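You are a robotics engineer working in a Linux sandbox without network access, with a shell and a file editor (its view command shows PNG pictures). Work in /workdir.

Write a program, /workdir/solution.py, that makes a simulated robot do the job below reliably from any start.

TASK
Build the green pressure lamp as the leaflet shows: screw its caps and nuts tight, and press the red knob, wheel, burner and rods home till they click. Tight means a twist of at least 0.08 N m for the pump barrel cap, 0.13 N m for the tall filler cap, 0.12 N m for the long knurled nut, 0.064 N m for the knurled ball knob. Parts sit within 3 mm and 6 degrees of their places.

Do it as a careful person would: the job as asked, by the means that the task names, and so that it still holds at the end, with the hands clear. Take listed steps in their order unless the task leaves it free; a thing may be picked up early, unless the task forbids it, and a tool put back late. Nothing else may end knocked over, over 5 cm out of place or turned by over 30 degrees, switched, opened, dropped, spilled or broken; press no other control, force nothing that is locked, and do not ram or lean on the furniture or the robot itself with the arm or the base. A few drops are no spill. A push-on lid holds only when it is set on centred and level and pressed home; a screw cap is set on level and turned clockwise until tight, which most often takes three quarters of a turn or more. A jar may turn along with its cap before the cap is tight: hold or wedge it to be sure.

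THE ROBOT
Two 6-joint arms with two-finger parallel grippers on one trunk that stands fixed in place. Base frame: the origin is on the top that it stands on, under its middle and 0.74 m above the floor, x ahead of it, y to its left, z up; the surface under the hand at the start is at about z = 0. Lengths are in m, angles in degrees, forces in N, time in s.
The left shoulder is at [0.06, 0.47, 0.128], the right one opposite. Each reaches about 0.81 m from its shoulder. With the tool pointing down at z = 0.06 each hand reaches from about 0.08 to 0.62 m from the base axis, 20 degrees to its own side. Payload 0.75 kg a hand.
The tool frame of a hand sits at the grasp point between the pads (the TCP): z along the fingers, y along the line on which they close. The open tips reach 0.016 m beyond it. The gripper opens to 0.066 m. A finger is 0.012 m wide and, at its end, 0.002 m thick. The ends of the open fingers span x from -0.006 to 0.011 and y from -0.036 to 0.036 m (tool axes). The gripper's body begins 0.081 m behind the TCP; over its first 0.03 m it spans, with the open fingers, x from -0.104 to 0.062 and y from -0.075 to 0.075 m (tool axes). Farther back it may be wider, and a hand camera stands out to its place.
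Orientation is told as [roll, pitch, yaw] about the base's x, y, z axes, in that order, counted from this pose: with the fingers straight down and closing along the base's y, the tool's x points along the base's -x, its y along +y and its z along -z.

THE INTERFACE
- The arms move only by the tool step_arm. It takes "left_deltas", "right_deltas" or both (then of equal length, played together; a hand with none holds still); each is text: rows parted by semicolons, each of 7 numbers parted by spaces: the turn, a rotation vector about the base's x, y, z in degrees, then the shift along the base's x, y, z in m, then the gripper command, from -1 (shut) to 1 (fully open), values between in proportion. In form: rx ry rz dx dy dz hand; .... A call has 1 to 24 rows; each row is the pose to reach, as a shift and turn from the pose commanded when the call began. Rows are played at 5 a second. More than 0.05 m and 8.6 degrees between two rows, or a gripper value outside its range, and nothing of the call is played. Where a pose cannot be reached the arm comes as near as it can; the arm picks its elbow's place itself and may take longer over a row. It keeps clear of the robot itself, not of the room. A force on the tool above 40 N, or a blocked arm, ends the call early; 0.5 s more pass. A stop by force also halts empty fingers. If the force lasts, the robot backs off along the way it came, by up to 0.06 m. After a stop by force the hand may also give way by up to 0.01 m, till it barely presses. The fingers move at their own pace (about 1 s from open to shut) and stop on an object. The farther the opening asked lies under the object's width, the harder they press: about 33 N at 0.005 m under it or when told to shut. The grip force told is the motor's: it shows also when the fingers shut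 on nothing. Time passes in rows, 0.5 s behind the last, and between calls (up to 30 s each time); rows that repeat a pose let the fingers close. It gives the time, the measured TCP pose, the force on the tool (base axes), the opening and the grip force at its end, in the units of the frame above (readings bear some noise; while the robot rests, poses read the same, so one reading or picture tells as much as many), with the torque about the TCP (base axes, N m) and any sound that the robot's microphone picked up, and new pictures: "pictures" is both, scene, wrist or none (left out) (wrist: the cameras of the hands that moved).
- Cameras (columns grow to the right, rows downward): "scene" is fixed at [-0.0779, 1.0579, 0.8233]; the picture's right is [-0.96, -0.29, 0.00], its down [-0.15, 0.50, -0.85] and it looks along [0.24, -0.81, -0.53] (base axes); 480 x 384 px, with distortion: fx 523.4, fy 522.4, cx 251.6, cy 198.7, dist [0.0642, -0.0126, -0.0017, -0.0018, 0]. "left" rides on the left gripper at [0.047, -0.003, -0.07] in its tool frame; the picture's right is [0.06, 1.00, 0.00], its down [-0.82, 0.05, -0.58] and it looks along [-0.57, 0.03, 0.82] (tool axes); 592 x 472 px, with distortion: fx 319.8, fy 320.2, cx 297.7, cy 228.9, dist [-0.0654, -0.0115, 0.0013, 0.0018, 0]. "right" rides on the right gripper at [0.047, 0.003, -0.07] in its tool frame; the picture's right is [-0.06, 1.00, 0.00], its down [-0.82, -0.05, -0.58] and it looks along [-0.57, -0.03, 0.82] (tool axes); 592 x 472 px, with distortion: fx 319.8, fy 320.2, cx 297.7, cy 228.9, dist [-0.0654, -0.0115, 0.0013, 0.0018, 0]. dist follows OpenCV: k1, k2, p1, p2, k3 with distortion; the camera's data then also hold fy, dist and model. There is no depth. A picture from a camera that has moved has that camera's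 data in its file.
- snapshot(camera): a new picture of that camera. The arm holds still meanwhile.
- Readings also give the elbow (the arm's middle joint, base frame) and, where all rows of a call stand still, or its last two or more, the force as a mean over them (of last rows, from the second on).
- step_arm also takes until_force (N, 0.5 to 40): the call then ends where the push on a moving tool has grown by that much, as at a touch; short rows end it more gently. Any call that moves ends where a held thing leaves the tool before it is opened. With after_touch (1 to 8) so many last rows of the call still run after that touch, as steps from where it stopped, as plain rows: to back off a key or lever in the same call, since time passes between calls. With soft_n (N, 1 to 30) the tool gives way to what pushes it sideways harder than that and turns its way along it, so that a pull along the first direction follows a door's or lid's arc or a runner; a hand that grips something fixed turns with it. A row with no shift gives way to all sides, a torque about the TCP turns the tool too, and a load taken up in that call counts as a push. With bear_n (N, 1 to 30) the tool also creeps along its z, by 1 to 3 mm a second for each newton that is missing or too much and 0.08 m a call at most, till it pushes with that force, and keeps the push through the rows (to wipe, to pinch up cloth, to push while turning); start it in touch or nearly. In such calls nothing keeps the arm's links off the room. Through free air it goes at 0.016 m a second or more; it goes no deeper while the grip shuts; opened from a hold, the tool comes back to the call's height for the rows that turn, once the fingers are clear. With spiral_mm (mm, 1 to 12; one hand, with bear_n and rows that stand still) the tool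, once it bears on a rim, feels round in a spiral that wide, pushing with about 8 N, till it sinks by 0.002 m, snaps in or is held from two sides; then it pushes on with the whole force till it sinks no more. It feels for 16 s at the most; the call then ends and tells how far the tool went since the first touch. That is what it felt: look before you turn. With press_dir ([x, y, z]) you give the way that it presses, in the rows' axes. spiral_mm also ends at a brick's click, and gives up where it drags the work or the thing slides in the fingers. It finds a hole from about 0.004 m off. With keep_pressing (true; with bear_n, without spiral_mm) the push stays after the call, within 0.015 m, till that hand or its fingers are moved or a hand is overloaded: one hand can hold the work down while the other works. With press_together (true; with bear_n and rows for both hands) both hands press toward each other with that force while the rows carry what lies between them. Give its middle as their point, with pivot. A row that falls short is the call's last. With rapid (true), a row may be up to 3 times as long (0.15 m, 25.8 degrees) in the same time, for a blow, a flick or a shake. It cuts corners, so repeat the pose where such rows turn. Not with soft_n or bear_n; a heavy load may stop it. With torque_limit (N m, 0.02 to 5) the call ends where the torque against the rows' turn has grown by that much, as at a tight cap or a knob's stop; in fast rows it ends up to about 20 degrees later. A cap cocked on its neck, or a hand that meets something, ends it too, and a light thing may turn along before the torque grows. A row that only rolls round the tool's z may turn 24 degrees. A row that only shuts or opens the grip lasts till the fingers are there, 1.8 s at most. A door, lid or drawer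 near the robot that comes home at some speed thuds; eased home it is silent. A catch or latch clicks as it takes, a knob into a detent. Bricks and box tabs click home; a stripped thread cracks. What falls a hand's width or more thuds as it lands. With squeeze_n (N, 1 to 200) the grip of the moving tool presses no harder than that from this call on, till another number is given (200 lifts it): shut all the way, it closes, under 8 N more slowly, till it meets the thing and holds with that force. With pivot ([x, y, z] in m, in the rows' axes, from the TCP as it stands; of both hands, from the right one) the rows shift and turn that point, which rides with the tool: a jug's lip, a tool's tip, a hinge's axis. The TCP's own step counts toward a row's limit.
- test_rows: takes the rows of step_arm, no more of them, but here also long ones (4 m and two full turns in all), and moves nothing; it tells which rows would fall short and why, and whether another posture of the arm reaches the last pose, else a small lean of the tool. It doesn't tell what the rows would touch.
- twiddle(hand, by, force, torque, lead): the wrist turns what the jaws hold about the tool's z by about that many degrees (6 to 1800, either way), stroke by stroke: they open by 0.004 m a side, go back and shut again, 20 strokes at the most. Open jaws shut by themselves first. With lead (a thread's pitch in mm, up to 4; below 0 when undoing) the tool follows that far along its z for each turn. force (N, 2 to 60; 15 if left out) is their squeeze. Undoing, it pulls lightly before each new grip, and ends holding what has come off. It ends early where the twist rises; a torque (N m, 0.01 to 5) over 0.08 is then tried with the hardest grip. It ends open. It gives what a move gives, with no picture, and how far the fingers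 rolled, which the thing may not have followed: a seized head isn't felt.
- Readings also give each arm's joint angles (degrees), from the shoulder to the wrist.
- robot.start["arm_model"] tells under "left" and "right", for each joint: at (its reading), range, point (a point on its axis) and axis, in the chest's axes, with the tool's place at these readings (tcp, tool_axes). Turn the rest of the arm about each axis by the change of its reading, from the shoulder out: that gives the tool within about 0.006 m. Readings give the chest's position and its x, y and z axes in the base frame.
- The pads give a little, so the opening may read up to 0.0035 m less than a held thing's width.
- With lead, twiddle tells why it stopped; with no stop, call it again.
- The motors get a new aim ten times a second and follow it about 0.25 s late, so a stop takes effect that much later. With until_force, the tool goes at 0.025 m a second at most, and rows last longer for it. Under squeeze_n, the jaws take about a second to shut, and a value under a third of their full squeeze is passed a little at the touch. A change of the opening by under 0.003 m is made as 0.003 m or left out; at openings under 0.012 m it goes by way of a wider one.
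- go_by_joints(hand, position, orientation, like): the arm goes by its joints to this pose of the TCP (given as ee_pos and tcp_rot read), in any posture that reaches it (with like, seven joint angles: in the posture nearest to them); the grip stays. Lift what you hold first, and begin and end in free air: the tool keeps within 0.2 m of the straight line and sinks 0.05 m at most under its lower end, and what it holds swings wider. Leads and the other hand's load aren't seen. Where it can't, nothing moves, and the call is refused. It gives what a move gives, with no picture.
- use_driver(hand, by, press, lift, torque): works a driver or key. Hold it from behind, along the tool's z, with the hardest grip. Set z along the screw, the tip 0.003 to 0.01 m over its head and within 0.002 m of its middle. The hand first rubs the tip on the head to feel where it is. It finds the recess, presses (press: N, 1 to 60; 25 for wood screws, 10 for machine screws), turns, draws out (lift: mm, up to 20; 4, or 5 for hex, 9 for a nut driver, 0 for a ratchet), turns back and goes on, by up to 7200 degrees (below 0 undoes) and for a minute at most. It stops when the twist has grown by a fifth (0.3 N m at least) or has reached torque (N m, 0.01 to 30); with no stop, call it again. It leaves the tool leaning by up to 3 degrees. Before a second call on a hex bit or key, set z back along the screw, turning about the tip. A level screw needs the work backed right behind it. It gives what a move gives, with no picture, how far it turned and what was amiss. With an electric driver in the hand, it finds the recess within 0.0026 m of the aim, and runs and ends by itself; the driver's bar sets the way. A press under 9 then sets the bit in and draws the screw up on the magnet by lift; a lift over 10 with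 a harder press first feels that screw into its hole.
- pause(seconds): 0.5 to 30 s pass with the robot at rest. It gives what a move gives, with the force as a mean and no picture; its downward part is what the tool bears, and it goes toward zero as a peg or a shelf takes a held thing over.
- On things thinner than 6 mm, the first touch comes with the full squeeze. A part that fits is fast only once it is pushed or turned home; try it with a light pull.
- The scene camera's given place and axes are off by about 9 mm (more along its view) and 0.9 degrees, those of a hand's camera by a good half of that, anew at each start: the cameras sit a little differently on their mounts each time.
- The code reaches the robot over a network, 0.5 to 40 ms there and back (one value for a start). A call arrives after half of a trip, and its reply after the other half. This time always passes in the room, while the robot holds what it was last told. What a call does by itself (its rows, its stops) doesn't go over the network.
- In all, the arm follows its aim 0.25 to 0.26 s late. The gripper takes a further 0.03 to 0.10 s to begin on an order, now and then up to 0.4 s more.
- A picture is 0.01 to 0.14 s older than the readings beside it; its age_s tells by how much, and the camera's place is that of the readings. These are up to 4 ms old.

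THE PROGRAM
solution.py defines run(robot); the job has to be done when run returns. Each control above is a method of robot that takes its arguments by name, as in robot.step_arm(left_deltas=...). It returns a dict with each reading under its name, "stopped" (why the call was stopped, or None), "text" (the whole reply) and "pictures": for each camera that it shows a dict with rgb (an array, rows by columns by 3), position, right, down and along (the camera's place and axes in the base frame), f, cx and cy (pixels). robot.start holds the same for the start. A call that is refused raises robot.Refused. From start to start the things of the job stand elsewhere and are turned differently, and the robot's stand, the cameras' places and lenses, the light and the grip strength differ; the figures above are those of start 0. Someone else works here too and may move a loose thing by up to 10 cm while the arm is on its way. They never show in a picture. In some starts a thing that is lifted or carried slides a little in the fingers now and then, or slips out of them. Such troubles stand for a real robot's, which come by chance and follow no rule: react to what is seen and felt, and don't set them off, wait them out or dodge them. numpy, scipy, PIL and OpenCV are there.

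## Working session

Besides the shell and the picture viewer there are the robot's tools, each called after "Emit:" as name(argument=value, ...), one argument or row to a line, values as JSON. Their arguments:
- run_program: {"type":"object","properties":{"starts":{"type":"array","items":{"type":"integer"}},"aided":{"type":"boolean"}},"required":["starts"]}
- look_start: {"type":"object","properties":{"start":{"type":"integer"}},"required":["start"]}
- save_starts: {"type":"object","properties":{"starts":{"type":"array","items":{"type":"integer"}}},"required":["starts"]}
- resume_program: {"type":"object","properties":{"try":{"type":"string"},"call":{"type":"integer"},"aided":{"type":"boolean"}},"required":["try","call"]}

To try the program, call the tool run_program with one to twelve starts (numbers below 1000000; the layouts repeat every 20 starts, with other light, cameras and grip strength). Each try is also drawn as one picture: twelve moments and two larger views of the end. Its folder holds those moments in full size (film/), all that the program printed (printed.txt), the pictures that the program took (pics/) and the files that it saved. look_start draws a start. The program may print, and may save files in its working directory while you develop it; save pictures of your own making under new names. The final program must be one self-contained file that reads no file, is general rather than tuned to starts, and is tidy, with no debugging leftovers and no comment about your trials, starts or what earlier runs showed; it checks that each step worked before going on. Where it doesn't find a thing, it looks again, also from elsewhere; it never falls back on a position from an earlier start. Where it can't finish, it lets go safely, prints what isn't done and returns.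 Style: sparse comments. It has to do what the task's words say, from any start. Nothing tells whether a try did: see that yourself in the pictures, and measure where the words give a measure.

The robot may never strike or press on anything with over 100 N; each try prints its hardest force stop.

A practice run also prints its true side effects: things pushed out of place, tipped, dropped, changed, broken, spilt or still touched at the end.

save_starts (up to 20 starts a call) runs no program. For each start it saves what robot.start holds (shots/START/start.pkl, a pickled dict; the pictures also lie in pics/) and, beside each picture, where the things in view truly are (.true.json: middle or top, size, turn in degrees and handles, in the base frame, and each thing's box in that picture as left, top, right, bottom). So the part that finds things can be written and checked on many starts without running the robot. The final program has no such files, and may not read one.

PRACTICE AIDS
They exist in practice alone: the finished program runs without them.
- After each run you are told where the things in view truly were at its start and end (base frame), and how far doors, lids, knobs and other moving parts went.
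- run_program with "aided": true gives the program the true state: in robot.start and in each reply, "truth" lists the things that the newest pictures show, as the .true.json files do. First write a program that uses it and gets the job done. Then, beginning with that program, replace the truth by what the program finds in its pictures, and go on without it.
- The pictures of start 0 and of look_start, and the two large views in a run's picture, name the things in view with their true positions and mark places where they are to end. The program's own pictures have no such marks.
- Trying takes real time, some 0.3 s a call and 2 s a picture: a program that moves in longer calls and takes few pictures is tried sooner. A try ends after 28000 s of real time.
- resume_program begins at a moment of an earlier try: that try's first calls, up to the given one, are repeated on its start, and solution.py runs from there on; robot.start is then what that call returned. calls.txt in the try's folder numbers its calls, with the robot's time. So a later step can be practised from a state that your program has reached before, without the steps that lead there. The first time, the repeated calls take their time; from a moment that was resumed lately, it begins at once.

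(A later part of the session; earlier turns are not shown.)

```bash
cd /workdir/dev; cat p0_head.py p1_shapes.py p2_models.py params.json
```

```text
"""Builds the green pressure lamp with two arms, guided by their hand cameras."""
import copy
import itertools

import cv2
import numpy as np
from scipy.linalg import block_diag
from scipy.sparse.csgraph import dijkstra
from scipy.spatial import ConvexHull, cKDTree
from scipy.spatial.transform import Rotation

cv2.setNumThreads(1)
MM = 1e-3
DEG = np.pi / 180
X, Y, Z = np.eye(3)
norm = np.linalg.norm


class Trouble(Exception):
    """A step went wrong; it may be tried again."""


# ---------------------------------------------------------------- poses (4 x 4, metres and radians)

def rot(v):
    return cv2.Rodrigues(np.asarray(v, float))[0]


def rotvec(R):
    return Rotation.from_matrix(R).as_rotvec()


def frame(t=(0, 0, 0), R=None):
    T = np.eye(4)
    T[:3, 3] = t
    if R is not None:
        T[:3, :3] = R
    return T


def spot(x, y, z, yaw=0.0):
    """A level pose, from millimetres and degrees."""
    return frame(np.array([x, y, z]) * MM, rot(Z * yaw * DEG))


def inv(T):
    return frame(-T[:3, :3].T @ T[:3, 3], T[:3, :3].T)


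def apply(T, P):
    return np.asarray(P) @ T[:3, :3].T + T[:3, 3]


def nudge(T, d):
    """T shifted by d[:3] and turned about its own origin by d[3:], in the outer axes."""
    return frame(T[:3, 3] + d[:3], rot(d[3:]) @ T[:3, :3])


def gap(A, B):
    """The nudge that takes B to A."""
    return np.r_[A[:3, 3] - B[:3, 3], rotvec(A[:3, :3] @ B[:3, :3].T)]


def shifted(T, v):
    return frame(T[:3, 3] + v, T[:3, :3])


def unit(v):
    return v / np.maximum(norm(v, axis=-1, keepdims=True), 1e-12)


def heading(angle):
    return np.array([np.cos(angle), np.sin(angle), 0.0])


def swing(a, b):
    """The shortest rotation from direction a to direction b."""
    c = np.cross(a, b)
    return rot(unit(c) * np.arctan2(norm(c), a @ b))


def wrap(a, period=2 * np.pi):
    return (a + period / 2) % period - period / 2


def lever(p):
    """Turns a nudge about the point p into the same nudge about the origin."""
    L = np.eye(6)
    L[:3, 3:] = np.cross(np.eye(3), p)
    return L


def carry(T):
    """Turns a nudge in the frame T, about its origin, into one in the outer frame."""
    return lever(T[:3, 3]) @ np.kron(np.eye(2), T[:3, :3])


def spread(shift, turn):
    """A covariance, from deviations in millimetres and degrees."""
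    return np.diag(np.r_[np.ones(3) * shift * MM, np.ones(3) * turn * DEG] ** 2)


# ---------------------------------------------------------------- shapes (given in millimetres)

GREY, WOOD, BLOCK, GREEN, BRASS, DARK, RED, STEEL, WHITE, GLASS, HOLE, FINGER, MATT, BODY, ANY = range(15)


class Lathe:
    """A surface of revolution. A third number in a (radius, height) pair sets the stuff from there on."""

    def __init__(self, stuff, profile, at=(0, 0, 0), axis=Z, holes=()):
        self.stuff = np.array([(stuff := p[2] if len(p) > 2 else stuff) for p in profile])
        self.r, self.z = np.array([p[:2] for p in profile], float).T * MM
        self.T = frame(np.array(at) * MM, swing(Z, unit(np.array(axis, float))))
        self.holes = np.array(holes, float).reshape(-1, 3) * MM
        self.dr, self.dz = np.diff(self.r), np.diff(self.z)
        bend = np.abs(wrap(np.diff(np.arctan2(self.dz, self.dr))))
        sharp = np.r_[True, (bend > 40 * DEG) | (np.diff(self.stuff[:-1]) != 0), True]
        self.rims = np.flatnonzero(sharp & (self.r > 0.5 * MM))
        self.folds = np.flatnonzero(~sharp)
        self.middle = apply(self.T, Z * (self.z.min() + self.z.max()) / 2)
        self.size = np.hypot(self.r.max(), np.ptp(self.z) / 2)

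    def points(self, tags):
        k, a = tags.T
        r, z = (np.interp(k, np.arange(len(v)), v) for v in (self.r, self.z))
        return apply(self.T, np.c_[r * np.cos(a), r * np.sin(a), z])

    def cloud(self, pitch):
        rings = [k + j / n for k, length in enumerate(np.hypot(self.dr, self.dz))
                 for n in [int(length / pitch + 0.999)] for j in range(n)] + [len(self.dr)]
        counts = 1 + (6.3 * np.interp(rings, np.arange(len(self.r)), self.r) / pitch + 0.5).astype(int)
        return self.points(np.array([(k, 2 * np.pi * j / n) for k, n in zip(rings, counts) for j in range(n)]))

    def edges(self, eye, pitch):
        """Tags and tangents of points on the rims and on the outline as seen from eye."""
        eye = apply(inv(self.T), eye)
        far, toward = np.hypot(eye[0], eye[1]) + 1e-9, np.arctan2(eye[1], eye[0])
        flat = np.abs(self.dz) < 1e-9
        graze = (self.r[:-1] * self.dz + (eye[2] - self.z[:-1]) * self.dr) / (far * np.where(flat, 1e-12, self.dz))
        graze = np.arccos(np.clip(graze, -1, 1))
        tags, ways = [np.zeros((0, 2))], [np.zeros((0, 3))]
        for k in (*self.rims, *self.folds):
            a = np.linspace(-np.pi, np.pi, max(10, int(6.3 * self.r[k] / pitch)), endpoint=False)
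            if k in self.folds:
                facing = [(np.abs(a) < graze[j]) == (self.dz[j] > -1e-9) for j in (k - 1, k)]
                a = a[facing[0] != facing[1]]
            a = a + toward
            tags.append(np.c_[np.full(len(a), k), a])
            ways.append(np.c_[-np.sin(a), np.cos(a), 0 * a])
        for k in np.flatnonzero((graze > 0) & (graze < np.pi)):
            n = int(np.hypot(self.dr[k], self.dz[k]) / pitch + 0.6)
            for a in (toward - graze[k], toward + graze[k]):
                tags.append(np.c_[k + (np.arange(n) + 0.5) / max(n, 1), np.full(n, a)])
                ways.append(np.tile(unit(self.dr[k] * heading(a) + self.dz[k] * Z), (n, 1)))
        return np.vstack(tags), np.vstack(ways) @ self.T[:3, :3].T

    def hit(self, eye, rays):
        o, d = apply(inv(self.T), eye), rays @ self.T[:3, :3]
        flat = np.abs(self.dz) < 1e-9
        slope = self.dr / np.where(flat, 1, self.dz)
        r0, dz = self.r[:-1] + slope * (o[2] - self.z[:-1]), d[:, 2:]
        across, ahead = 1 - dz ** 2, d[:, :2] @ o[:2, None]
        a, b = across - (slope * dz) ** 2, ahead - r0 * slope * dz
        with np.errstate(all='ignore'):
            root = np.sqrt(b * b - a * (o[:2] @ o[:2] - r0 ** 2))
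            t = np.where(flat, (self.z[:-1] - o[2]) / dz, np.stack([(-b - root) / a, (-b + root) / a]))
            r = np.sqrt(o[:2] @ o[:2] + 2 * t * ahead + t * t * across)
            s = np.where(flat, (r - self.r[:-1]) / self.dr, (o[2] + t * dz - self.z[:-1]) / self.dz)
            t = np.where((s >= 0) & (s <= 1) & (t > 0), t, np.inf)
            for x, y, radius in self.holes:
                t[np.hypot(o[0] + t * d[:, :1] - x, o[1] + t * d[:, 1:2] - y) < radius] = np.inf
        t = t.min(0)
        return t.min(1), self.stuff[t.argmin(1)]


class Hull:
    """A convex solid."""

    def __init__(self, stuff, corners):
        self.stuff, self.corners = np.array([stuff]), np.array(corners, float) * MM
        hull = ConvexHull(self.corners)
        planes, self.planes = hull.equations, np.unique(hull.equations.round(6), axis=0)
        self.lines = np.array([np.delete(hull.simplices[i], k) for i, k in np.ndindex(hull.neighbors.shape)
                               if i < hull.neighbors[i, k]
                               and planes[i, :3] @ planes[hull.neighbors[i, k], :3] < 0.95])
        self.middle = (self.corners.min(0) + self.corners.max(0)) / 2
        self.size = norm(self.corners - self.middle, axis=1).max()

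    def points(self, tags):
        a, b = (self.corners[tags[:, k].astype(int)] for k in (0, 1))
        return a + (b - a) * tags[:, 2:]

    def cloud(self, pitch):
        return np.vstack([self.corners, self.points(self.edges(None, pitch)[0])])

    def edges(self, eye, pitch):
        way = self.corners[self.lines[:, 1]] - self.corners[self.lines[:, 0]]
        n = np.clip(norm(way, axis=1) / pitch, 1, 70).astype(int)
        along = np.concatenate([(np.arange(k) + 0.5) / k for k in n])
        return np.c_[np.repeat(self.lines, n, 0), along], np.repeat(unit(way), n, 0)

    def hit(self, eye, rays):
        rate = rays @ self.planes[:, :3].T + 1e-12
        t = -(self.planes[:, :3] @ eye + self.planes[:, 3]) / rate
        enter, leave = np.where(rate < 0, t, 0).max(1), np.where(rate > 0, t, np.inf).min(1)
        return np.where((enter < leave) & (enter > 0), enter, np.inf), np.repeat(self.stuff, len(rays))


def box(stuff, x, y, z0, z1, length, width, yaw=0.0):
    corners = itertools.product((-length / 2, length / 2), (-width / 2, width / 2), (z0, z1))
    return Hull(stuff, np.array(list(corners)) @ rot(Z * yaw * DEG).T + [x, y, 0])


def holder(x, y, radius, side=32.0, top=26.0):
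    """A wooden block with a socket in it."""
    return [box(BLOCK, x, y, 12, top, side, side), Lathe(ANY, [(radius, top + 0.05), (0, top + 0.05)], (x, y, 0))]



# ---------------------------------------------------------------- the kit
# The board's frame: z = 0 on the table, the tank's seat at x = y = 0. A part's frame sits at its foot.

BOARD_TOP = 12.0
BOSSES = [(sx * $bo_d, sy * $bo_d) for sx, sy in ((1, -1), (-1, -1), (1, 1), (-1, 1))]
ROD_RACK = [(4, 385), (-29, 340), (-62, 385), (-95, 340)]
BURNER_RACK, STRAINER_RACK, PEG = (-5, -170), (-10, -375), (-85, -130)


def tube(outer, inner, top, x, y):
    return Lathe(BRASS, [(outer, 56), (outer, top), (inner, top, HOLE), (0, top)], (x, y, 0))


def can(stuff, radius, height, hole=0.0):
    return [Lathe(stuff, [(0, 0), (radius, 0), (radius, height), *[(hole, height, HOLE)] * (hole > 0), (0, height)])]


def bore(stuff, radius, height, x, y):
    return Lathe(stuff, [(radius, height), (radius, 0)], (x, y, 0))


SHAPES = {
    'board': [box(WOOD, $bx, 0, 11.5, BOARD_TOP, $bl, $bw),
              *holder(*BURNER_RACK, $bb_r), *holder(-10, -255, $gb_r), *holder(-10, -315, $pb_r),
              *holder(*STRAINER_RACK, $sb_r), *[shape for at in ROD_RACK for shape in holder(*at, $rb_r)],
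              Lathe(BLOCK, [($peg_r, 12), ($peg_r, $peg_z), (0, $peg_z)], (*PEG, 0)),
              *[box(BLOCK, *$cl_d * heading(a * DEG)[:2], 12, $cl_z, $cl_w, $cl_l, a) for a in (0, $cl_a, -$cl_a)],
              *[box(BLOCK, x, y + side * 0.205 * length, 12, 22, length, $rail_w)
                for x, y, length in ((110, 330, 127), (110, 175, 119), (-55, 262, 60)) for side in (-1, 1)]],
    'tank': [Lathe(GREEN, [($tR, 0), ($tR, $tz1), ($tR2, $tz2), ($tR3, $tz3), ($sR, $tz4), ($sR, $sz), (0, $sz)]),
             tube($ct_R, $ct_r, $ct_z, 0, 0), tube($st_R, $st_r, $st_z, -27, 0),
             tube($fn_R, $fn_r, $fn_z, 0, 58), tube($pn_R, $pn_r, $pn_z, 0, -58),
             Lathe(BRASS, [($v_R, 56), ($v_R, $v_z), ($v_r, $v_z, STEEL), ($v_r, $v_z2), (0, $v_z2)], (-58, 0, 0))],
    'plunger': [Lathe(ANY, [(0, 0), ($pg_R, 0), ($pg_R, $pg_c), ($pg_r, $pg_c, STEEL), ($pg_r, $pg_z0, BRASS),
                            ($pg_F, $pg_z0), ($pg_F, $pg_z1), ($pg_r, $pg_z1, STEEL), ($pg_r, $pg_h), (0, $pg_h)])],
    'pump cap': can(BRASS, $pc_R, $pc_h, $pc_r),
    'knob': can(RED, $rk_R, $rk_h),
    'strainer': [Lathe(BRASS, [(0, 0), ($sn_b, 0), ($sn_b, $sn_z), ($sn_R, $sn_z), ($sn_R, $sn_h),
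                               ($sn_r, $sn_h, ANY), (0, $sn_h)])],
    'wheel': can(DARK, $wh_R, $wh_h),
    'filler cap': can(BRASS, $fc_R, $fc_h),
    'collar': [Lathe(ANY, [($co_r, 0), ($co_R, 0), ($co_R, $co_h, STEEL), ($co_r, $co_h, ANY), ($co_r, 0)])],
    'plate': [Lathe(MATT, [($pl_c, 0), ($pl_R, 0), ($pl_R, $pl_t), ($pl_Ro, $pl_t), ($pl_Ro, $pl_h), ($pl_Ri, $pl_h),
                            ($pl_Ri, $pl_t), ($pl_c, $pl_t), ($pl_c, 0)], holes=[(-27, 0, $pl_s)]),
              bore(MATT, $pl_s, $pl_t, -27, 0),
              *[Lathe(MATT, [($bo_R, $pl_t), ($bo_R, $bo_h), ($bo_r, $bo_h, ANY), (0, $bo_h)], (*at, 0))
                for at in BOSSES]],
    'baffle': [Lathe(BRASS, [($bf_Ri, 0), ($bf_R, 0), ($bf_R, $bf_t), ($bf_Ro, $bf_z2), ($bf_Ro, $bf_h),
                             ($bf_Ri, $bf_h), ($bf_Ri, 0)], holes=[(-27, 0, $bf_s)]),
               bore(BRASS, $bf_s, $bf_z3, -27, 0)],
    'generator': [Lathe(BRASS, [(0, 0), ($ge_r, 0), ($ge_r, $ge_z0), ($ge_R, $ge_z0), ($ge_R, $ge_z1), ($ge_r, $ge_z1),
                                ($ge_r, $ge_z2), ($ge_t, $ge_h), (0, $ge_h)])],
    'nut': [Lathe(BRASS, [(0, 0, HOLE), ($nu_b, 0, BRASS), ($nu_R, 0), ($nu_R, $nu_h), ($nu_r, $nu_h, HOLE), (0, $nu_h)])],
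    'burner': [Lathe(BRASS, [(0, 0), ($bu_r0, 0), ($bu_r0, $bu_z0), ($bu_R, $bu_z0), ($bu_R, $bu_z1), ($bu_r, $bu_z1),
                             ($bu_r, $bu_zb + 2)]),
               Lathe(STEEL, [($bu_sr, $bu_zt - 2), ($bu_sr, $bu_h), (0, $bu_h)]),
               box(BRASS, $bu_x, 0, $bu_zb, $bu_zt, $bu_l, $bu_w),
               Lathe(BRASS, [(0, -$bu_ce), ($bu_cr, -$bu_ce), ($bu_cr, $bu_ce), (0, $bu_ce)], (0, 0, $bu_cz), Y),
               Lathe(BRASS, [(0, $bu_sz), ($bu_sR, $bu_sz), ($bu_sR, $bu_zb + 1)], (-27, 0, 0)),
               *[Lathe(WHITE, [(0, $bu_m0), (5, $bu_m1), ($bu_m2, $bu_m3), ($bu_mr, 56), ($bu_m4, 69), ($bu_m5, 75),
                               ($bu_cr, $bu_m6, BRASS), ($bu_cr, $bu_cz)], (0, side * $bu_cy, 0)) for side in (-1, 1)]],
    'rod': [Lathe(STEEL, [(0, 0), ($ro_r, 0), ($ro_r, $ro_z0), ($ro_R, $ro_z0), ($ro_R, $ro_z1), ($ro_r2, $ro_z1),
                          ($ro_r2, $ro_z2), ($ro_t, $ro_h), (0, $ro_h)])],
    'globe': [Lathe(GLASS, [($gl_r, 0), ($gl_R, 0), ($gl_R, $gl_h), ($gl_r, $gl_h), ($gl_r, 0)])],
    'ring': [Lathe(MATT, [($rg_Ri, 0), ($rg_R, 0), ($rg_R, $rg_t), ($rg_Ro, $rg_t), ($rg_Ro, $rg_h), ($rg_Ri, $rg_h),
                           ($rg_Ri, 0)], holes=[(*at, $rg_r) for at in BOSSES]),
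             *[bore(MATT, $rg_r, $rg_t, *at) for at in BOSSES]],
    'hood': [Lathe(GREEN, [(0, 0), ($hd_f, 0), ($hd_f, $hd_z0), ($hd_R, $hd_z0), ($hd_R, $hd_z1), ($hd_r1, $hd_z2), ($hd_r1, $hd_z3),
                           ($hd_r2, $hd_z3), ($hd_r2, $hd_z4), ($hd_r3, $hd_h), ($hd_r, $hd_h, HOLE), (0, $hd_h)])],
    'ball': [Lathe(BRASS, [(0, 0), ($ba_b, 0), ($ba_R0, 4), ($ba_R, 11), ($ba_R2, 17.5), ($ba_r, $ba_h), (0, $ba_h)])],
}
PARTS = ('plunger', 'pump cap', 'knob', 'strainer', 'wheel', 'filler cap', 'collar', 'plate', 'baffle', 'generator',
         'nut', 'burner', 'rod 1', 'rod 2', 'rod 3', 'rod 4', 'globe', 'ring', 'hood', 'ball')
LARGE = ('collar', 'plate', 'baffle', 'burner', 'globe', 'ring', 'hood')
HOMES = {'plate': spot(110, 175, 22), 'ring': spot(110, 330, 22), 'baffle': spot(-55, 262, 22),
         'generator': spot(-10, -255, 16), 'plunger': spot(-10, -315, 12), 'strainer': spot(*STRAINER_RACK, 14),
         'burner': spot(*BURNER_RACK, 15), **{f'rod {k + 1}': spot(*at, 12) for k, at in enumerate(ROD_RACK)}}
ZONES = {'collar': ((-140, 110), (30, 220)), 'globe': ((60, -240), (180, -20)), 'hood': ((60, -400), (180, -280)),
         'burner': ((-70, -215), (40, -105)),
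         **dict.fromkeys(('pump cap', 'knob', 'strainer', 'wheel', 'filler cap', 'nut', 'ball'), ((-235, -410), (120, 20)))}


def finger(side):
    """One finger in the tool's axes, as if shut: its blade, and the shoulder and carriage behind that."""
    blade = [($f_xf, $f_y0, $f_z), ($f_xb, $f_y0, $f_z), ($f_xf, $f_t, $f_z), ($f_xb, $f_t, $f_z),
             ($f_xf2, $f_yb, -40), ($f_xf2, $f_yo, -40), ($f_xb2, $f_yb, -40), ($f_xb2, $f_yo, -40)]
    shoulder = itertools.product((-24, $f_sx), (7, $f_sy), ($f_sz, -82))
    return [Hull(FINGER, np.array(blade) * [1, side, 1]), Hull(FINGER, np.array(list(shoulder)) * [1, side, 1])]


FINGERS = {side: finger(side) for side in (-1, 1)}
HAND = [box(BODY, 0, 0, -112, -80, 50, 152), box(BODY, -64, 0, -150, -80, 82, 50),
        box(BODY, 44, 0, -98, -66, 38, 26), box(BODY, 0, 0, -235, -112, 66, 66)]
FOREARM = [box(BODY, 0, 0, -30, 320, 56, 70)]
{
"ba_R": 12.61,
"ba_h": 22.27,
"ba_r": 8.04,
"bb_r": 6.3,
"bf_R": 36.85,
"bf_Ri": 9.57,
"bf_Ro": 12.87,
"bf_h": 10.57,
"bf_s": 6.69,
"bf_t": 1.13,
"bf_z2": 2.77,
"bf_z3": 2.42,
"bl": 318.68,
"bo_R": 6.11,
"bo_d": 42.03,
"bo_h": 12.75,
"bo_r": 2.94,
"bu_R": 7.88,
"bu_cr": 2.94,
"bu_cy": 26.05,
"bu_cz": 92.7,
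"bu_h": 156.66,
"bu_l": 42.4,
"bu_m0": 44.65,
"bu_m1": 46.11,
"bu_mr": 10.55,
"bu_r": 5.85,
"bu_r0": 5.81,
"bu_sR": 8.23,
"bu_sr": 2.94,
"bu_sz": 78.53,
"bu_w": 15.05,
"bu_x": -13.98,
"bu_z0": 10.67,
"bu_z1": 13.78,
"bu_zb": 89.44,
"bu_zt": 96.27,
"bw": 819.02,
"bx": 29.61,
"cl_a": 120.0,
"cl_d": 85.96,
"cl_l": 33.15,
"cl_w": 14.31,
"cl_z": 23.37,
"co_R": 40.09,
"co_h": 45.76,
"co_r": 38.2,
"ct_R": 8.79,
"ct_r": 5.94,
"ct_z": 123.12,
"f_t": 0.65,
"f_xb": -1.6,
"f_xb2": -21.43,
"f_xf": 8.68,
"f_xf2": 20.17,
"f_y0": -0.05,
"f_yb": 5.54,
"f_yo": 24.15,
"fc_R": 14.49,
"fc_h": 21.15,
"fn_R": 11.17,
"fn_r": 8.11,
"fn_z": 79.73,
"gb_r": 3.4,
"ge_R": 5.25,
"ge_h": 81.92,
"ge_r": 2.85,
"ge_t": 1.22,
"ge_z0": 11.59,
"ge_z1": 12.86,
"ge_z2": 76.84,
"gl_R": 49.2,
"gl_h": 99,
"gl_r": 46.51,
"hd_R": 65.42,
"hd_h": 52.7,
"hd_r": 3.89,
"hd_r1": 26,
"hd_r2": 28.96,
"hd_r3": 8.44,
"hd_z0": 8.0,
"hd_z1": 8.6,
"hd_z2": 24.6,
"hd_z3": 47.6,
"hd_z4": 48.3,
"nu_R": 10.3,
"nu_b": 6.0,
"nu_h": 30.0,
"nu_r": 3.3,
"pb_r": 8.04,
"pc_R": 13.5,
"pc_h": 14.12,
"pc_r": 3.5,
"peg_r": 5.43,
"peg_z": 22.28,
"pg_F": 7.24,
"pg_R": 7.5,
"pg_c": 7.0,
"pg_h": 64.61,
"pg_r": 2.96,
"pg_z0": 32.95,
"pg_z1": 36.15,
"pl_R": 66.97,
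"pl_Ri": 50.7,
"pl_Ro": 52.96,
"pl_c": 9.74,
"pl_h": 8.45,
"pl_s": 6.65,
"pl_t": 2.45,
"pn_R": 9.93,
"pn_r": 7.4,
"pn_z": 75.98,
"rail_l": 127.11,
"rail_w": 4.24,
"rail_y": 25.99,
"rb_r": 3.7,
"rg_R": 66.94,
"rg_Ri": 50.79,
"rg_Ro": 52.88,
"rg_h": 9.79,
"rg_r": 3.3,
"rg_t": 2.71,
"rk_R": 9.79,
"rk_h": 14.53,
"ro_R": 5.26,
"ro_h": 93.79,
"ro_r": 2.96,
"ro_r2": 2.33,
"ro_t": 0.85,
"ro_z0": 81.8,
"ro_z1": 84.8,
"ro_z2": 90.86,
"sR": 33.99,
"sb_r": 8.05,
"sn_R": 10.45,
"sn_b": 7.28,
"sn_h": 20.1,
"sn_r": 7.38,
"sn_z": 13.01,
"st_R": 5.77,
"st_r": 3.09,
"st_z": 126.01,
"sz": 68.66,
"tR": 78.1,
"tR2": 77.22,
"tR3": 75.61,
"tz1": 52.0,
"tz2": 57.58,
"tz3": 60.59,
"tz4": 61.2,
"v_R": 7.46,
"v_r": 3.31,
"v_z": 76.02,
"v_z2": 83.98,
"wh_R": 14.14,
"wh_h": 12.79,
"f_z": 15.29,
"f_sx": 24.5,
"f_sy": 28.0,
"f_sz": -41.0,
"bu_ce": 25.78,
"ba_b": 7.39,
"bu_m2": 8.59,
"bu_m3": 50.01,
"bu_m4": 10.94,
"bu_m5": 8.9,
"bu_m6": 78.57,
"ba_R0": 10.79,
"ba_R2": 12.02,
"hd_f": 44
}
```

```bash
cd /workdir/dev; cat p3_view.py p4_arm.py p5_world.py
```

```text
# ---------------------------------------------------------------- pictures

class Thing:
    """A rigid body. Its pose is kept in the frame of what carries it: the board, a part or a hand."""

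    def __init__(self, name, shapes, local=None, parent=None):
        self.name, self.shapes, self.parent, self.slot = name, shapes, parent, None
        self.local, self.firm = np.eye(4) if local is None else local, True
        self.middles = np.array([s.middle for s in shapes])
        self.sizes = np.array([s.size for s in shapes])
        self.cloud = np.vstack([s.cloud(5 * MM) for s in shapes])
        self.outline = self.cloud[np.unique(np.round(self.cloud / (9 * MM)), axis=0, return_index=True)[1]]

    @property
    def T(self):
        return self.local if self.parent is None else self.parent.T @ self.local

    def at(self, T):
        """A copy that stands free at the pose T."""
        twin = copy.copy(self)
        twin.local, twin.parent, twin.slot = T, None, None
        return twin

    def state(self):
        return self.local

    def correct(self, state, d):
        self.local = nudge(state, d)

    def sway(self, n):
        """How the thing moves in the board's frame as the filter's n numbers change."""
        A = np.zeros((6, n)) if self.parent is None else self.parent.sway(n)
        if self.slot is not None:
            A[:, self.slot] = carry(np.eye(4) if self.parent is None else self.parent.T) @ lever(self.local[:3, 3])
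        return A


def cast(things, eye, rays, through=(GLASS,)):
    """Distance, stuff and owner of what each ray meets first."""
    depth, stuff, owner = np.full(len(rays), np.inf), np.full(len(rays), GREY), np.full(len(rays), -1)
    for i, thing in enumerate(things):
        T = thing.T
        o, d = apply(inv(T), eye), rays @ T[:3, :3]
        to = thing.middles - o
        along = to @ d.T
        near = ((to * to).sum(1) - thing.sizes ** 2)[:, None] < along * np.maximum(along, 0)
        for shape, mask in zip(thing.shapes, near):
            k = np.flatnonzero(mask)
            if len(k) and shape.stuff[0] not in through:
                t, m = shape.hit(o, d[k])
                front = t < depth[k]
                depth[k[front]], stuff[k[front]], owner[k[front]] = t[front], m[front], i
    return depth, stuff, owner


def ramp(value, no, yes):
    return np.clip((value - no) * (2 / (yes - no)) - 1, -1, 1)


def evidence(stuff, tone):
    """From -1 to 1, how well tones (light, red and blue, against those of the board) suit the stuff."""
    light, red, blue = np.moveaxis(tone, -1, 0)
    if stuff == GREEN:
        return ramp(red, -0.25, -0.42)
    if stuff == BRASS:
        return np.minimum(ramp(blue, -0.1, -0.27), ramp(red, -0.75, -0.5))
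    if stuff == RED:
        return ramp(red, 0.3, 0.55)
    if stuff in (DARK, FINGER):
        return np.minimum.reduce([ramp(light, -0.45, -0.75), ramp(blue, 0.03, 0.18), ramp(np.abs(red), 0.5, 0.35)])
    if stuff == WHITE:
        return np.minimum(ramp(light, -0.3, 0), ramp(blue, 0.1, 0.27))
    if stuff == MATT:
        return np.minimum(ramp(light, -1.1, -0.8), ramp(blue, 0.08, 0.24))
    if stuff == HOLE:
        return ramp(light, -0.7, -1.3)
    return np.zeros_like(light)


class View:
    """One picture. Points in it are given in ideal pixels: undistorted, from the optical axis."""

    def __init__(self, picture, T, wood):
        self.T = T
        self.f, self.fy = picture['f'], picture.get('fy', picture['f'])
        self.centre = picture['cx'], picture['cy']
        self.dist = np.array(picture.get('dist', np.zeros(5)), float).tolist()
        self.rgb = cv2.GaussianBlur(np.asarray(picture['rgb'], np.float32), (0, 0), 0.6)
        self.wood = np.zeros(3, np.float32)
        tones = self.tones(self.rgb[::4, ::4]).reshape(-1, 3)
        tones = tones[(np.abs(tones - wood) < (0.5, 0.12, 0.13)).all(1)]
        self.wood = np.float32(wood) if len(tones) < 500 else np.median(tones, 0)

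    def tones(self, rgb):
        return np.log(rgb + 6) @ np.float32([[1 / 3, 1, 0], [1 / 3, -1, -1], [1 / 3, 0, 1]]) - self.wood

    def pixels(self, uv):
        x, y = (np.asarray(uv[..., k] / self.f, np.float32).clip(-1.3, 1.3) for k in (0, 1))
        k1, k2, p1, p2, k3 = self.dist
        s = x * x + y * y
        radial = 1 + s * (k1 + s * (k2 + s * k3))
        return (self.centre[0] + self.f * (x * radial + 2 * p1 * x * y + p2 * (s + 2 * x * x)),
                self.centre[1] + self.fy * (y * radial + 2 * p2 * x * y + p1 * (s + 2 * y * y)))

    def sample(self, image, uv):
        return cv2.remap(image, *self.pixels(uv), cv2.INTER_LINEAR, borderMode=cv2.BORDER_REPLICATE)

    def within(self, uv, margin=4):
        u, v = self.pixels(uv)
        h, w = self.rgb.shape[:2]
        return (u > margin) & (u < w - 1 - margin) & (v > margin) & (v < h - 1 - margin)

    def project(self, P):
        c = (P - self.T[:3, 3]) @ self.T[:3, :3]
        return self.f * c[..., :2] / np.maximum(c[..., 2:], 1e-4)

    def rays(self, uv):
        return unit(np.c_[uv, np.full(len(uv), self.f)]) @ self.T[:3, :3].T

    def slopes(self, P):
        """How the pixels of the points change as the points move: (n, 2, 3)."""
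        c = (P - self.T[:3, 3]) @ self.T[:3, :3]
        J = np.zeros((len(P), 2, 3))
        J[:, 0, 0] = J[:, 1, 1] = 1
        J[:, :, 2] = -c[:, :2] / c[:, 2:]
        return self.f / c[:, 2, None, None] * J @ self.T[:3, :3].T


class Edges:
    """The points of the things' edges that a view should show, with the stuff on their two sides."""

    def __init__(self, view, things, scene, step=5.0, whole=False):
        eye = view.T[:3, 3]
        P, ways, owner, kind = [np.zeros((0, 3))], [np.zeros((0, 3))], [[]], [[]]
        self.source = []
        for i, thing in enumerate(things):
            T = thing.T
            local, to = apply(inv(T), eye), apply(T, thing.middles) - eye
            far = norm(to, axis=1)
            for shape, d, ahead in zip(thing.shapes, far, to @ view.T[:3, 2]):
                if whole or ahead + shape.size > 0.6 * (d - shape.size):
                    tags, way = shape.edges(local, step * max(d, 0.06) / view.f)
                    self.source.append((thing, shape, tags))
                    P.append(apply(T, shape.points(tags)))
                    ways.append(way @ T[:3, :3].T)
                    owner.append(np.full(len(tags), i))
                    kind.append(np.full(len(tags), shape.stuff[0]))
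        P, ways, owner, kind = np.vstack(P), np.vstack(ways), np.concatenate(owner), np.concatenate(kind)
        k = np.flatnonzero((whole | view.within(view.project(P))) & ((P - eye) @ view.T[:3, 2] > 0.02))
        k = k[cast(scene, eye, unit(P[k] - eye))[0] > norm(P[k] - eye, axis=1) - 0.8 * MM]
        uv, tangent = view.project(P[k]), unit(np.einsum('nij,nj->ni', view.slopes(P[k]), ways[k]))
        normal = tangent[:, ::-1] * [1, -1]
        depth, stuff, _ = (v.reshape(2, -1) for v in cast(scene, eye, view.rays(np.r_[uv - 1.6 * normal, uv + 1.6 * normal])))
        keep = ((stuff == FINGER).any(0) == (kind[k] == FINGER)) & ~np.isin(stuff, (FINGER, DARK, BODY)).all(0)
        self.index = k[keep]
        self.P, self.owner = P[self.index], owner[self.index].astype(int)
        self.uv, self.normal, self.stuff = uv[keep], normal[keep], stuff[:, keep]
        self.push = np.einsum('ni,nij->nj', self.normal, view.slopes(self.P))


OPPONENT = np.array([[0.33, 0.34, 0.33], [1.1, -1.1, 0], [0.5, 0.5, -1.0]], np.float32)


def crossings(view, edges, reach, count=3):
    """Offsets along the normals at which the picture has edges, and how well each suits."""
    s = np.arange(-reach - 2, reach + 3.0)
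    rgb = view.sample(view.rgb, edges.uv[:, None] + s[:, None] * edges.normal[:, None])
    line, tones = rgb @ OPPONENT.T, view.tones(rgb)
    step = norm(line[:, 2:] - line[:, :-2], axis=2)
    a, b, c = step[:, :-2], step[:, 1:-1], step[:, 2:]
    contrast = b / (line[:, :-4, 0] + line[:, 4:, 0] + 80)
    merit = ((b >= a) & (b > c)) * contrast ** 2 / (contrast ** 2 + 0.06 ** 2)
    for stuff in set(edges.stuff.ravel()) & {GREEN, BRASS, RED, DARK, FINGER, MATT}:
        for own, other, near, far in ((0, 1, np.s_[:-4], np.s_[4:]), (1, 0, np.s_[4:], np.s_[:-4])):
            k = np.flatnonzero(edges.stuff[own] == stuff)
            suits = evidence(stuff, tones[k])
            alone = np.isin(edges.stuff[other, k], (GREY, WOOD))[:, None]
            merit[k] *= (1 + 0.75 * np.minimum(suits[:, near], 0)) * (1 - 0.5 * alone * np.maximum(suits[:, far], 0))
    offset = s[2:-2] + 0.5 * (a - c) / np.minimum(a - 2 * b + c, -1e-6)
    best = np.argsort(-merit * (1 - 0.5 * np.abs(s[2:-2]) / reach), 1)[:, :count]
    merit = np.take_along_axis(merit, best, 1)
    return np.where(merit > 0, np.take_along_axis(offset, best, 1), 0), merit


# ---------------------------------------------------------------- arms (in axes at the shoulder)

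UPPER, KINK, FORE, TOOL = np.hypot(0.0595, 0.3), np.arctan2(0.0595, 0.3), 0.3, 0.1998
LIMITS = np.array([(-74, -45, 28, -140, 20, -166), (74, 66, 168, 140, 121, 166)]) * DEG
OPEN = 0.066


def spins(axis, a):
    K = np.cross(np.eye(3), axis)
    return np.eye(3) + np.sin(a)[..., None, None] * K + (1 - np.cos(a))[..., None, None] * (K @ K)


def frames(t, R):
    T = np.zeros(np.broadcast_shapes(t.shape[:-1], R.shape[:-2]) + (4, 4))
    T[..., :3, :3], T[..., :3, 3], T[..., 3, 3] = R, t, 1
    return T


def chain(Q):
    """The tool's poses at the joint angles Q, with the joints' points and axes."""
    R, p, points, axes = np.eye(3), np.zeros(Q.shape[:-1] + (3,)), [], []
    links = [(0, 0, 0), (0.0595, 0, 0.3), (0, 0, FORE), (0, 0, 0), (0, 0, 0), (0, 0, TOOL)]
    for j, (axis, link) in enumerate(zip((Z, Y, Y, Z, Y, Z), links)):
        R = R @ spins(axis, Q[..., j])
        points.append(p)
        axes.append(R @ axis)
        p = p + R @ link
    return frames(p, R), np.stack(points, -2), np.stack(axes, -2)


def jacobian(q):
    T, points, axes = chain(q)
    return T, np.c_[np.cross(axes, T[:3, 3] - points), axes].T


def angles(T):
    """The joint angles for tool poses, elbow up and wrist bent down; NaN out of reach."""
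    w = T[..., :3, 3] - TOOL * T[..., :3, 2]
    far, slope = norm(w, axis=-1), np.arctan2(np.hypot(w[..., 0], w[..., 1]), w[..., 2])
    with np.errstate(invalid='ignore'):
        upper = slope - np.arccos((UPPER ** 2 + far ** 2 - FORE ** 2) / (2 * UPPER * far)) - KINK
        fore = slope + np.arccos((FORE ** 2 + far ** 2 - UPPER ** 2) / (2 * FORE * far))
    waist = np.arctan2(w[..., 1], w[..., 0])
    M = spins(Y, -fore) @ spins(Z, -waist) @ T[..., :3, :3]
    return np.stack([waist, upper, fore - upper, np.arctan2(M[..., 1, 2], M[..., 0, 2]),
                     np.arccos(M[..., 2, 2].clip(-1, 1)), np.arctan2(M[..., 2, 1], -M[..., 2, 0])], -1)


def loads(Q):
    """The lever of the hand's weight about each joint."""
    T, points, axes = chain(Q)
    return -np.cross(axes, (T[..., :3, 3] - 0.11 * T[..., :3, 2])[..., None, :] - points)[..., 2]


def read_pose(position, rpy):
    return frame(position, Rotation.from_euler('xyz', rpy, degrees=True).as_matrix() @ np.diag([-1.0, 1, -1]))


class Arm:
    """One arm: its readings, what has been learnt of their errors, and its commands."""

    BASE, ZERO, SAG, MOUNT, DRIFT = (slice(k, k + 6) for k in range(0, 30, 6))
    WANDER = spread(0.35, 0.1)
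    UNKNOWN = block_diag(spread([6, 3, 2], 0.4), np.diag([0.1, 0.8, 0.8, 3, 3, 3.5]) ** 2 * DEG ** 2,
                         np.diag([0.01, 0.6, 1.2, 2, 2, 0.01]) ** 2 * DEG ** 2, spread([6, 6, 9], 0.6), WANDER)

    def __init__(self, world, side, start):
        self.world, self.side, self.slot = world, side, None
        self.shoulder = np.array(start['arm_model'][side]['point'][1]) + np.round(start['chest position'], 3)
        self.signs = np.array([-1, 1, 1, -1, 1, -1]) if side == 'left' else np.ones(6)
        self.errors, self.wood = np.zeros(30), (4.78, 0.235, -0.415)
        self.q = self.other = None
        self.hand, self.held, self.sure = 1.0, None, False
        self.slack = np.zeros(6)
        self.friction = np.array([(0, 0, 0.14, 0), (0, -2.7, 0.3, 1.8), (-0.35, 0, 0.5, 0),
                                  (0, -3, 0.13, 0), (-0.1, 0, 0.22, 0), (0, 0, 0.2, 0)]) * DEG
        self.doubt = np.array([np.diag([0.1, 0.3, 0.08, 0.3]), np.diag([0.3, 1, 0.3, 0.7]), np.diag([0.4, 0.5, 0.2, 0.3]),
                               *[np.diag([0.1, 1, 0.08, 0.3])] * 3]) ** 2 * DEG ** 2
        self.fingers = [Thing('finger', FINGERS[k], parent=self) for k in (-1, 1)]
        self.body, self.forearm = Thing('hand', HAND, parent=self), Thing('forearm', FOREARM)
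        self.read(start)
        self.command = chain(self.q + self.lag(self.q)[0])[0]
        camera = start['pictures'][side]
        self.mount = inv(read_pose(start[side + '_ee_pos'], start[side + '_tcp_rot'])) @ frame(
            camera['position'], np.array([camera['right'], camera['down'], camera['along']]).T)
        self.mount[:3, :3] = rot(rotvec(self.mount[:3, :3]))

    def read(self, reply):
        q = np.array(reply[self.side + '_joint angles'])[[0, 1, 3, 4, 5, 6]] * self.signs * DEG
        self.reading = shifted(read_pose(reply[self.side + '_ee_pos'], reply[self.side + '_tcp_rot']), -self.shoulder)
        T, J = jacobian(q)
        weight = np.r_[np.full(3, 1 / (0.07 * MM)), np.full(3, 1 / (0.04 * DEG))]
        J, e = J * weight[:, None], gap(self.reading, T) * weight
        q = q + np.linalg.solve(J.T @ J + np.eye(6) / (0.04 * DEG) ** 2, J.T @ e)
        self.travel = 0 if self.q is None else norm(q - self.q)
        self.q, self.opening = q, reply[self.side + '_opening']
        self.force, self.moment = (np.array(reply[self.side + key]) for key in ('_force', '_moment'))
        for thing, k in zip(self.fingers, (-1, 1)):
            thing.local = frame(k * Y * self.opening / 2)
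        self.correct(self.errors, 0)

    def state(self):
        return self.errors

    def correct(self, state, d):
        self.errors = e = state + d
        self.base = nudge(frame(self.shoulder), e[self.BASE])
        self.load = loads(self.q)
        T, self.J = jacobian(self.q + e[self.ZERO] + e[self.SAG] * self.load)
        self.T = nudge(self.base @ T, e[self.DRIFT])

    def sway(self, n):
        A, L = np.zeros((6, n)), lever(self.T[:3, 3])
        J = L @ np.kron(np.eye(2), self.base[:3, :3]) @ self.J
        A[:, self.slot] = np.c_[lever(self.base[:3, 3]), J, J * self.load, np.zeros((6, 6)), L]
        return A

    def camera(self):
        return self.T @ nudge(self.mount, self.errors[self.MOUNT])

    def camera_sway(self, n):
        A = self.sway(n)
        A[:, self.slot][:, self.MOUNT] = carry(self.T) @ lever(self.mount[:3, 3])
        return A

    def posed(self, Q):
        """The tool's true poses and the joints' points at the readings Q."""
        T, points, _ = chain(Q + self.errors[self.ZERO] + self.errors[self.SAG] * loads(Q))
        return self.base @ T, apply(self.base, points)

    def bulk(self, q, opening):
        """The fingers, hand and forearm at a posture, as things that hide others."""
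        T, joints = self.posed(q)
        fingers = [thing.at(T @ frame(k * Y * opening / 2)) for thing, k in zip(self.fingers, (-1, 1))]
        return [*fingers, self.body.at(T), self.forearm.at(frame(joints[2], swing(Z, unit(joints[3] - joints[2]))))]

    def solve(self, T):
        """The readings at which the tool truly has the poses T."""
        drift = self.errors[self.DRIFT]
        Q = angles(inv(self.base) @ frames(T[..., :3, 3] - drift[:3], rot(-drift[3:]) @ T[..., :3, :3]))
        Q = Q - self.errors[self.ZERO]
        return Q - self.errors[self.SAG] * loads(Q - self.errors[self.SAG] * loads(Q))

    def lag(self, Q):
        """How far the joints hang behind their command, and how far friction holds them either way."""
        g = loads(Q)
        a, b, c, d = self.friction.T
        return a + b * g, np.maximum(c + d * np.abs(g), 0.05 * DEG)

    def learn(self, ways):
        lead = np.nan_to_num(angles(self.command) - self.q)
        for j in np.flatnonzero(ways):
            h = np.array([1, self.load[j], ways[j], ways[j] * abs(self.load[j])])
            gain = self.doubt[j] @ h / (h @ self.doubt[j] @ h + (0.25 * DEG) ** 2)
            self.friction[j] += gain * np.clip(lead[j] - h @ self.friction[j], -0.7 * DEG, 0.7 * DEG)
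            self.doubt[j] -= np.outer(gain, h @ self.doubt[j])

    def send(self, poses, **options):
        """Commands the poses, one a row or more. Returns whether the arm was let through."""
        poses = self.split(poses)
        for k in range(0, len(poses), 24):
            steps = [gap(T, self.command) for T in poses[k:k + 24]]
            rows = ['%.3f %.3f %.3f %.5f %.5f %.5f %.4f' % (*d[3:] / DEG, *d[:3], self.hand) for d in steps]
            reply = self.world.call('step_arm', **{self.side + '_deltas': '; '.join(rows)}, **options)
            self.command = poses[k:k + 24][-1]
            if reply['stopped'] or 'out of reach' in reply['text']:
                self.command, self.sure, self.slack = self.reading, False, np.zeros(6)
                return False
        return True

    def grip(self, opening, **options):
        self.hand = 2 * np.clip(opening / OPEN, 0, 1) - 1
        self.send([self.command], **options)

    def follow(self, Q, stride=30 * MM, learn=False, **options):
        """Follows a joint path that begins where the arm is, leading each joint by its lag."""
        T = chain(Q)[0]
        turn = np.arccos(np.clip((np.einsum('nij,nij->n', T[1:, :3, :3], T[:-1, :3, :3]) - 1) / 2, -1, 1))
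        cost = np.maximum(norm(np.diff(T[:, :3, 3], axis=0), axis=1) / stride, turn / (6.5 * DEG))
        cost = np.r_[0, np.cumsum(np.maximum(cost, np.abs(np.diff(Q, axis=0)).max(1) / (9 * DEG)))]
        n = max(1, int(np.ceil(cost[-1])))
        marks = np.linspace(0, cost[-1], n + 1)
        if n > 2:
            marks = np.r_[0, marks[1] / 3, marks[1:-1], marks[-1] - marks[1] / 3, marks[-1]]
        Q = np.array([np.interp(marks, cost, column) for column in Q.T]).T
        middle, play = self.lag(Q)
        slack, stuck, run, aims = self.slack.copy(), Q[0].copy(), np.zeros(6), []
        bias = np.nan_to_num(angles(self.command) - self.q - middle[0] - slack * play[0])
        for k in range(1, len(Q)):
            moved = np.abs(Q[k] - stuck) > 0.04 * DEG
            way = np.where(moved, np.sign(Q[k] - stuck), slack)
            run = np.where(way == slack, run, 0) + (Q[k] - stuck) * moved
            slack, stuck = way, np.where(moved, Q[k], stuck)
            aims.append(Q[k] + middle[k] + slack * play[k] + bias * np.exp(-(norm(Q[k] - Q[0]) / 0.25) ** 2))
        if not self.send(chain(np.array(aims))[0], **options):
            return False
        self.slack = slack
        if learn and self.sure and norm(Q[-1] - Q[0]) > 0.25:
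            self.learn(np.where(np.abs(run) > 1.5 * DEG, slack, 0))
        return True

    def split(self, poses):
        """Puts in rows wherever a step would be too long."""
        out, last = [], self.command
        for T in poses:
            d = gap(T, last)
            n = int(max(norm(d[:3]) / 0.049, norm(d[3:]) / (8.5 * DEG))) + 1
            out += [nudge(last, d * (k + 1) / n) for k in range(n)]
            last = T
        return out

    def anchor(self):
        """Makes the commanded pose known, by giving one outright."""
        q = self.q + self.lag(self.q)[0]
        T = shifted(chain(q)[0], self.shoulder)
        rpy = Rotation.from_matrix(T[:3, :3] @ np.diag([-1.0, 1, -1])).as_euler('xyz', degrees=True)
        try:
            self.world.call('go_by_joints', hand=self.side, position=T[:3, 3].tolist(), orientation=rpy.tolist(),
                            like=np.insert(q * self.signs / DEG, 2, 0).tolist())
        except self.world.robot.Refused:
            return
        self.command, self.slack, self.sure = chain(q)[0], np.zeros(6), True


# ---------------------------------------------------------------- the filter

RANDOM = np.random.default_rng(1)


def explore(J, offsets, merit, S, reach):
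    """The pose change that best matches the edges, by rounds of ever finer random trials."""
    k = RANDOM.permutation(len(J))[:260]
    J, s, inverse = J[k], np.arange(-reach - 4, reach + 5), np.linalg.inv(S)
    trials = RANDOM.normal(size=(150 * reach, len(S))) @ np.linalg.cholesky(S).T
    trials[0] = 0
    for width in np.geomspace(max(reach / 7, 1.5), 1.0, 3 + reach // 8):
        table = (merit[k, None] * np.exp(-0.5 * ((s[:, None] - offsets[k, None]) / width) ** 2)).max(2)
        table[:, [0, -1]] = table.mean(1, keepdims=True) / 2
        table = np.log(1 + table / (table.mean(1, keepdims=True) + 0.1))
        at = np.clip(trials @ J.T + reach + 4.5, 0, len(s) - 1).astype(int)
        score = table[np.arange(len(k)), at].sum(1) * min(0.5, 50 / len(k))
        score -= 0.5 * (trials @ inverse * trials).sum(1)
        best = trials[np.argsort(-score)[:40]]
        scatter = np.linalg.cholesky(np.linalg.inv(4 * inverse + J.T @ J / len(k) / (0.6 * width) ** 2))
        trials = np.r_[best, np.repeat(best, 20, 0) + RANDOM.normal(size=(800, len(S))) @ scatter.T]
    return best[0]


def match(J, offsets, merit, S, z0, d):
    """Draws the change d to the nearest edges; z0 is how far the prior's middle lies behind."""
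    for sigma in np.geomspace(1.4, 0.6, 7):
        w = merit * np.exp(-0.5 * ((offsets - (J @ d)[:, None]) / sigma) ** 2)
        w = w / (w.sum(1, keepdims=True) + 0.15)
        H = (J.T * w.sum(1)) @ J / (2 * sigma) ** 2
        pull = np.linalg.solve(np.eye(len(S)) + H @ S, J.T @ (w * offsets).sum(1) / (2 * sigma) ** 2 + H @ z0)
        d = S @ pull - z0
    return d, pull, H, w.sum(1)


class World:
    """Both arms' errors and all parts' poses, in one Kalman filter that is fed with edges."""

    def __init__(self, robot):
        self.robot, self.members, self.P, self.sounds = robot, [], np.zeros((0, 0)), []
        self.arms = [Arm(self, side, robot.start) for side in ('left', 'right')]
        self.left, self.right = self.arms
        self.left.other, self.right.other = self.right, self.left
        for arm in self.arms:
            arm.correct(arm.errors, np.r_[-0.335, 0.055, np.zeros(28)])
            self.enrol(arm, arm.UNKNOWN)
        self.loosen(50, 1.5)
        self.board = Thing('board', SHAPES['board'])
        self.kit = {name: Thing(name, SHAPES[name.rstrip(' 1234')]) for name in ('tank', *PARTS)}
        self.things = {'board': self.board}

    def call(self, control, **arguments):
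        reply = getattr(self.robot, control)(**arguments)
        self.sounds += [line for line in reply['text'].splitlines() if line.startswith('heard')]
        for arm in self.arms:
            arm.read(reply)
            keep, k = np.exp(-arm.travel / 0.6), np.arange(len(self.P))[arm.slot][arm.DRIFT]
            self.P[k] *= keep
            self.P[:, k] *= keep
            self.P[np.ix_(k, k)] += (1 - keep ** 2) * arm.WANDER
            arm.correct(np.r_[arm.errors[:-6], keep * arm.errors[-6:]], 0)
        return reply

    def enrol(self, member, cov):
        member.slot = slice(len(self.P), len(self.P) + len(cov))
        self.members.append(member)
        self.P = block_diag(self.P, cov)

    def loosen(self, shift, turn):
        """Allows for the board having slid."""
        A = np.zeros((len(self.P), 6))
        for arm in self.arms:
            A[arm.slot][arm.BASE] = lever(-arm.base[:3, 3])
        self.P += A @ spread([shift, shift, 0], [0, 0, turn]) @ A.T

    def put(self, name, local, cov, parent=None):
        """Enters a part afresh."""
        thing = self.things[name] = self.kit[name]
        if thing.slot is None:
            self.enrol(thing, cov)
        thing.local, thing.parent = local, parent
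        self.P[thing.slot], self.P[:, thing.slot] = 0, 0
        self.P[thing.slot, thing.slot] = cov
        return thing

    def blur(self, thing, cov):
        self.P[thing.slot, thing.slot] += cov

    def jostle(self, shift):
        """Allows for the tank having turned and slid between its cleats, and the board with it."""
        self.blur(self.things['tank'], spread([shift, shift, 0], [0, 0, shift]))
        self.loosen(0.3 * shift, 0.05 * shift)

    def save(self):
        return self.P.copy(), [member.state() for member in self.members]

    def load(self, saved):
        self.P = saved[0].copy()
        for member, state in zip(self.members, saved[1]):
            member.correct(state, np.zeros(len(self.P))[member.slot])

    def scene(self, eye):
        return [*self.things.values(), *self.left.fingers, *self.right.fingers, *eye.other.bulk(eye.other.q, 0)[2:]]

    def snap(self, arm):
        arm.view = view = View(self.robot.snapshot(camera=arm.side)['pictures'][arm.side], arm.camera(), arm.wood)
        view.arm, view.placed, arm.wood = arm, True, view.wood
        return view

    def register(self, view, things=None, need=0.42):
        """Fits the picture to what stands firm, with growing allowance for errors."""
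        things = things or [t for t in self.things.values() if t.firm]
        before = self.save()
        for doubt in (0, 0.1, 0.2, 0.4, 0.4, 0.7):
            self.P[view.arm.slot, view.arm.slot] += doubt ** 2 * view.arm.UNKNOWN
            self.loosen(20 * doubt, 2 * doubt)
            self.jostle(10 * doubt)
            if self.fit([view], things, need + 0.1 * doubt) > need + 0.1 * doubt:
                return True
            self.load(before)
        return False

    def fit(self, views, things, need=0.0, floor=spread(0.1, 0.1)):
        """Fits the things' edges to the pictures. Returns the share that matched; under need, nothing changes."""
        n, before = len(self.P), self.save()
        dx, share = np.zeros(n), 0.0
        for turn in range(4):
            blocks, A, seen = [], [], []
            for view in views:
                view.T, eye = view.arm.camera(), view.arm.camera_sway(n)
                edges = Edges(view, things, self.scene(view.arm), 6.0 if len(things) > 2 else 4.0)
                seen += [(view, edges)] * (len(edges.P) > 0)
                for i in np.unique(edges.owner):
                    P, g = edges.P[edges.owner == i], edges.push[edges.owner == i]
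                    blocks.append(np.c_[g, np.cross(P - P.mean(0), g)])
                    A.append(lever(-P.mean(0)) @ (things[i].sway(n) - eye))
            if sum(len(block) for block in blocks) < 12:
                share = 0.0
                break
            J, A = block_diag(*blocks), np.vstack(A)
            S, z0 = A @ self.P @ A.T + np.kron(np.eye(len(blocks)), floor), A @ dx
            if turn == 0:
                doubt = np.percentile(np.sqrt(((J @ S) * J).sum(1)), 90)
            reach = int(np.clip(2.5 * doubt + 2.5, 3, 45))
            offsets, merit = (np.vstack(v) for v in zip(*[crossings(*pair, reach, 3 if reach < 10 else 6) for pair in seen]))
            d = np.zeros(len(S))
            if doubt > 1.3:
                near = np.linalg.inv(np.linalg.inv(S) + (turn > 0) * J.T @ J / len(J) / (0.5 * doubt) ** 2)
                d = explore(J, offsets, merit, near, reach)
            d, pull, H, hits = match(J, offsets, merit, S, z0, d)
            dx, share = self.P @ A.T @ pull, hits.mean()
            for member, state in zip(self.members, before[1]):
                member.correct(state, dx[member.slot])
            doubt = min(doubt, np.percentile(np.abs(J @ d), 90)) / 4
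            if doubt < 0.5:
                break
        if share <= need:
            self.load(before)
        else:
            K = self.P @ A.T
            self.P = self.P - K @ np.linalg.solve(np.eye(len(S)) + H @ S, H @ K.T)
            self.P = (self.P + self.P.T) / 2
        for view in views:
            view.T, other = view.arm.camera(), view.arm.other
            view.hands = view.arm.bulk(view.arm.q, view.arm.opening)[:2] + other.bulk(other.q, other.opening)
        self.count = [len(edges.P) for _, edges in seen]  #D
        return share
```

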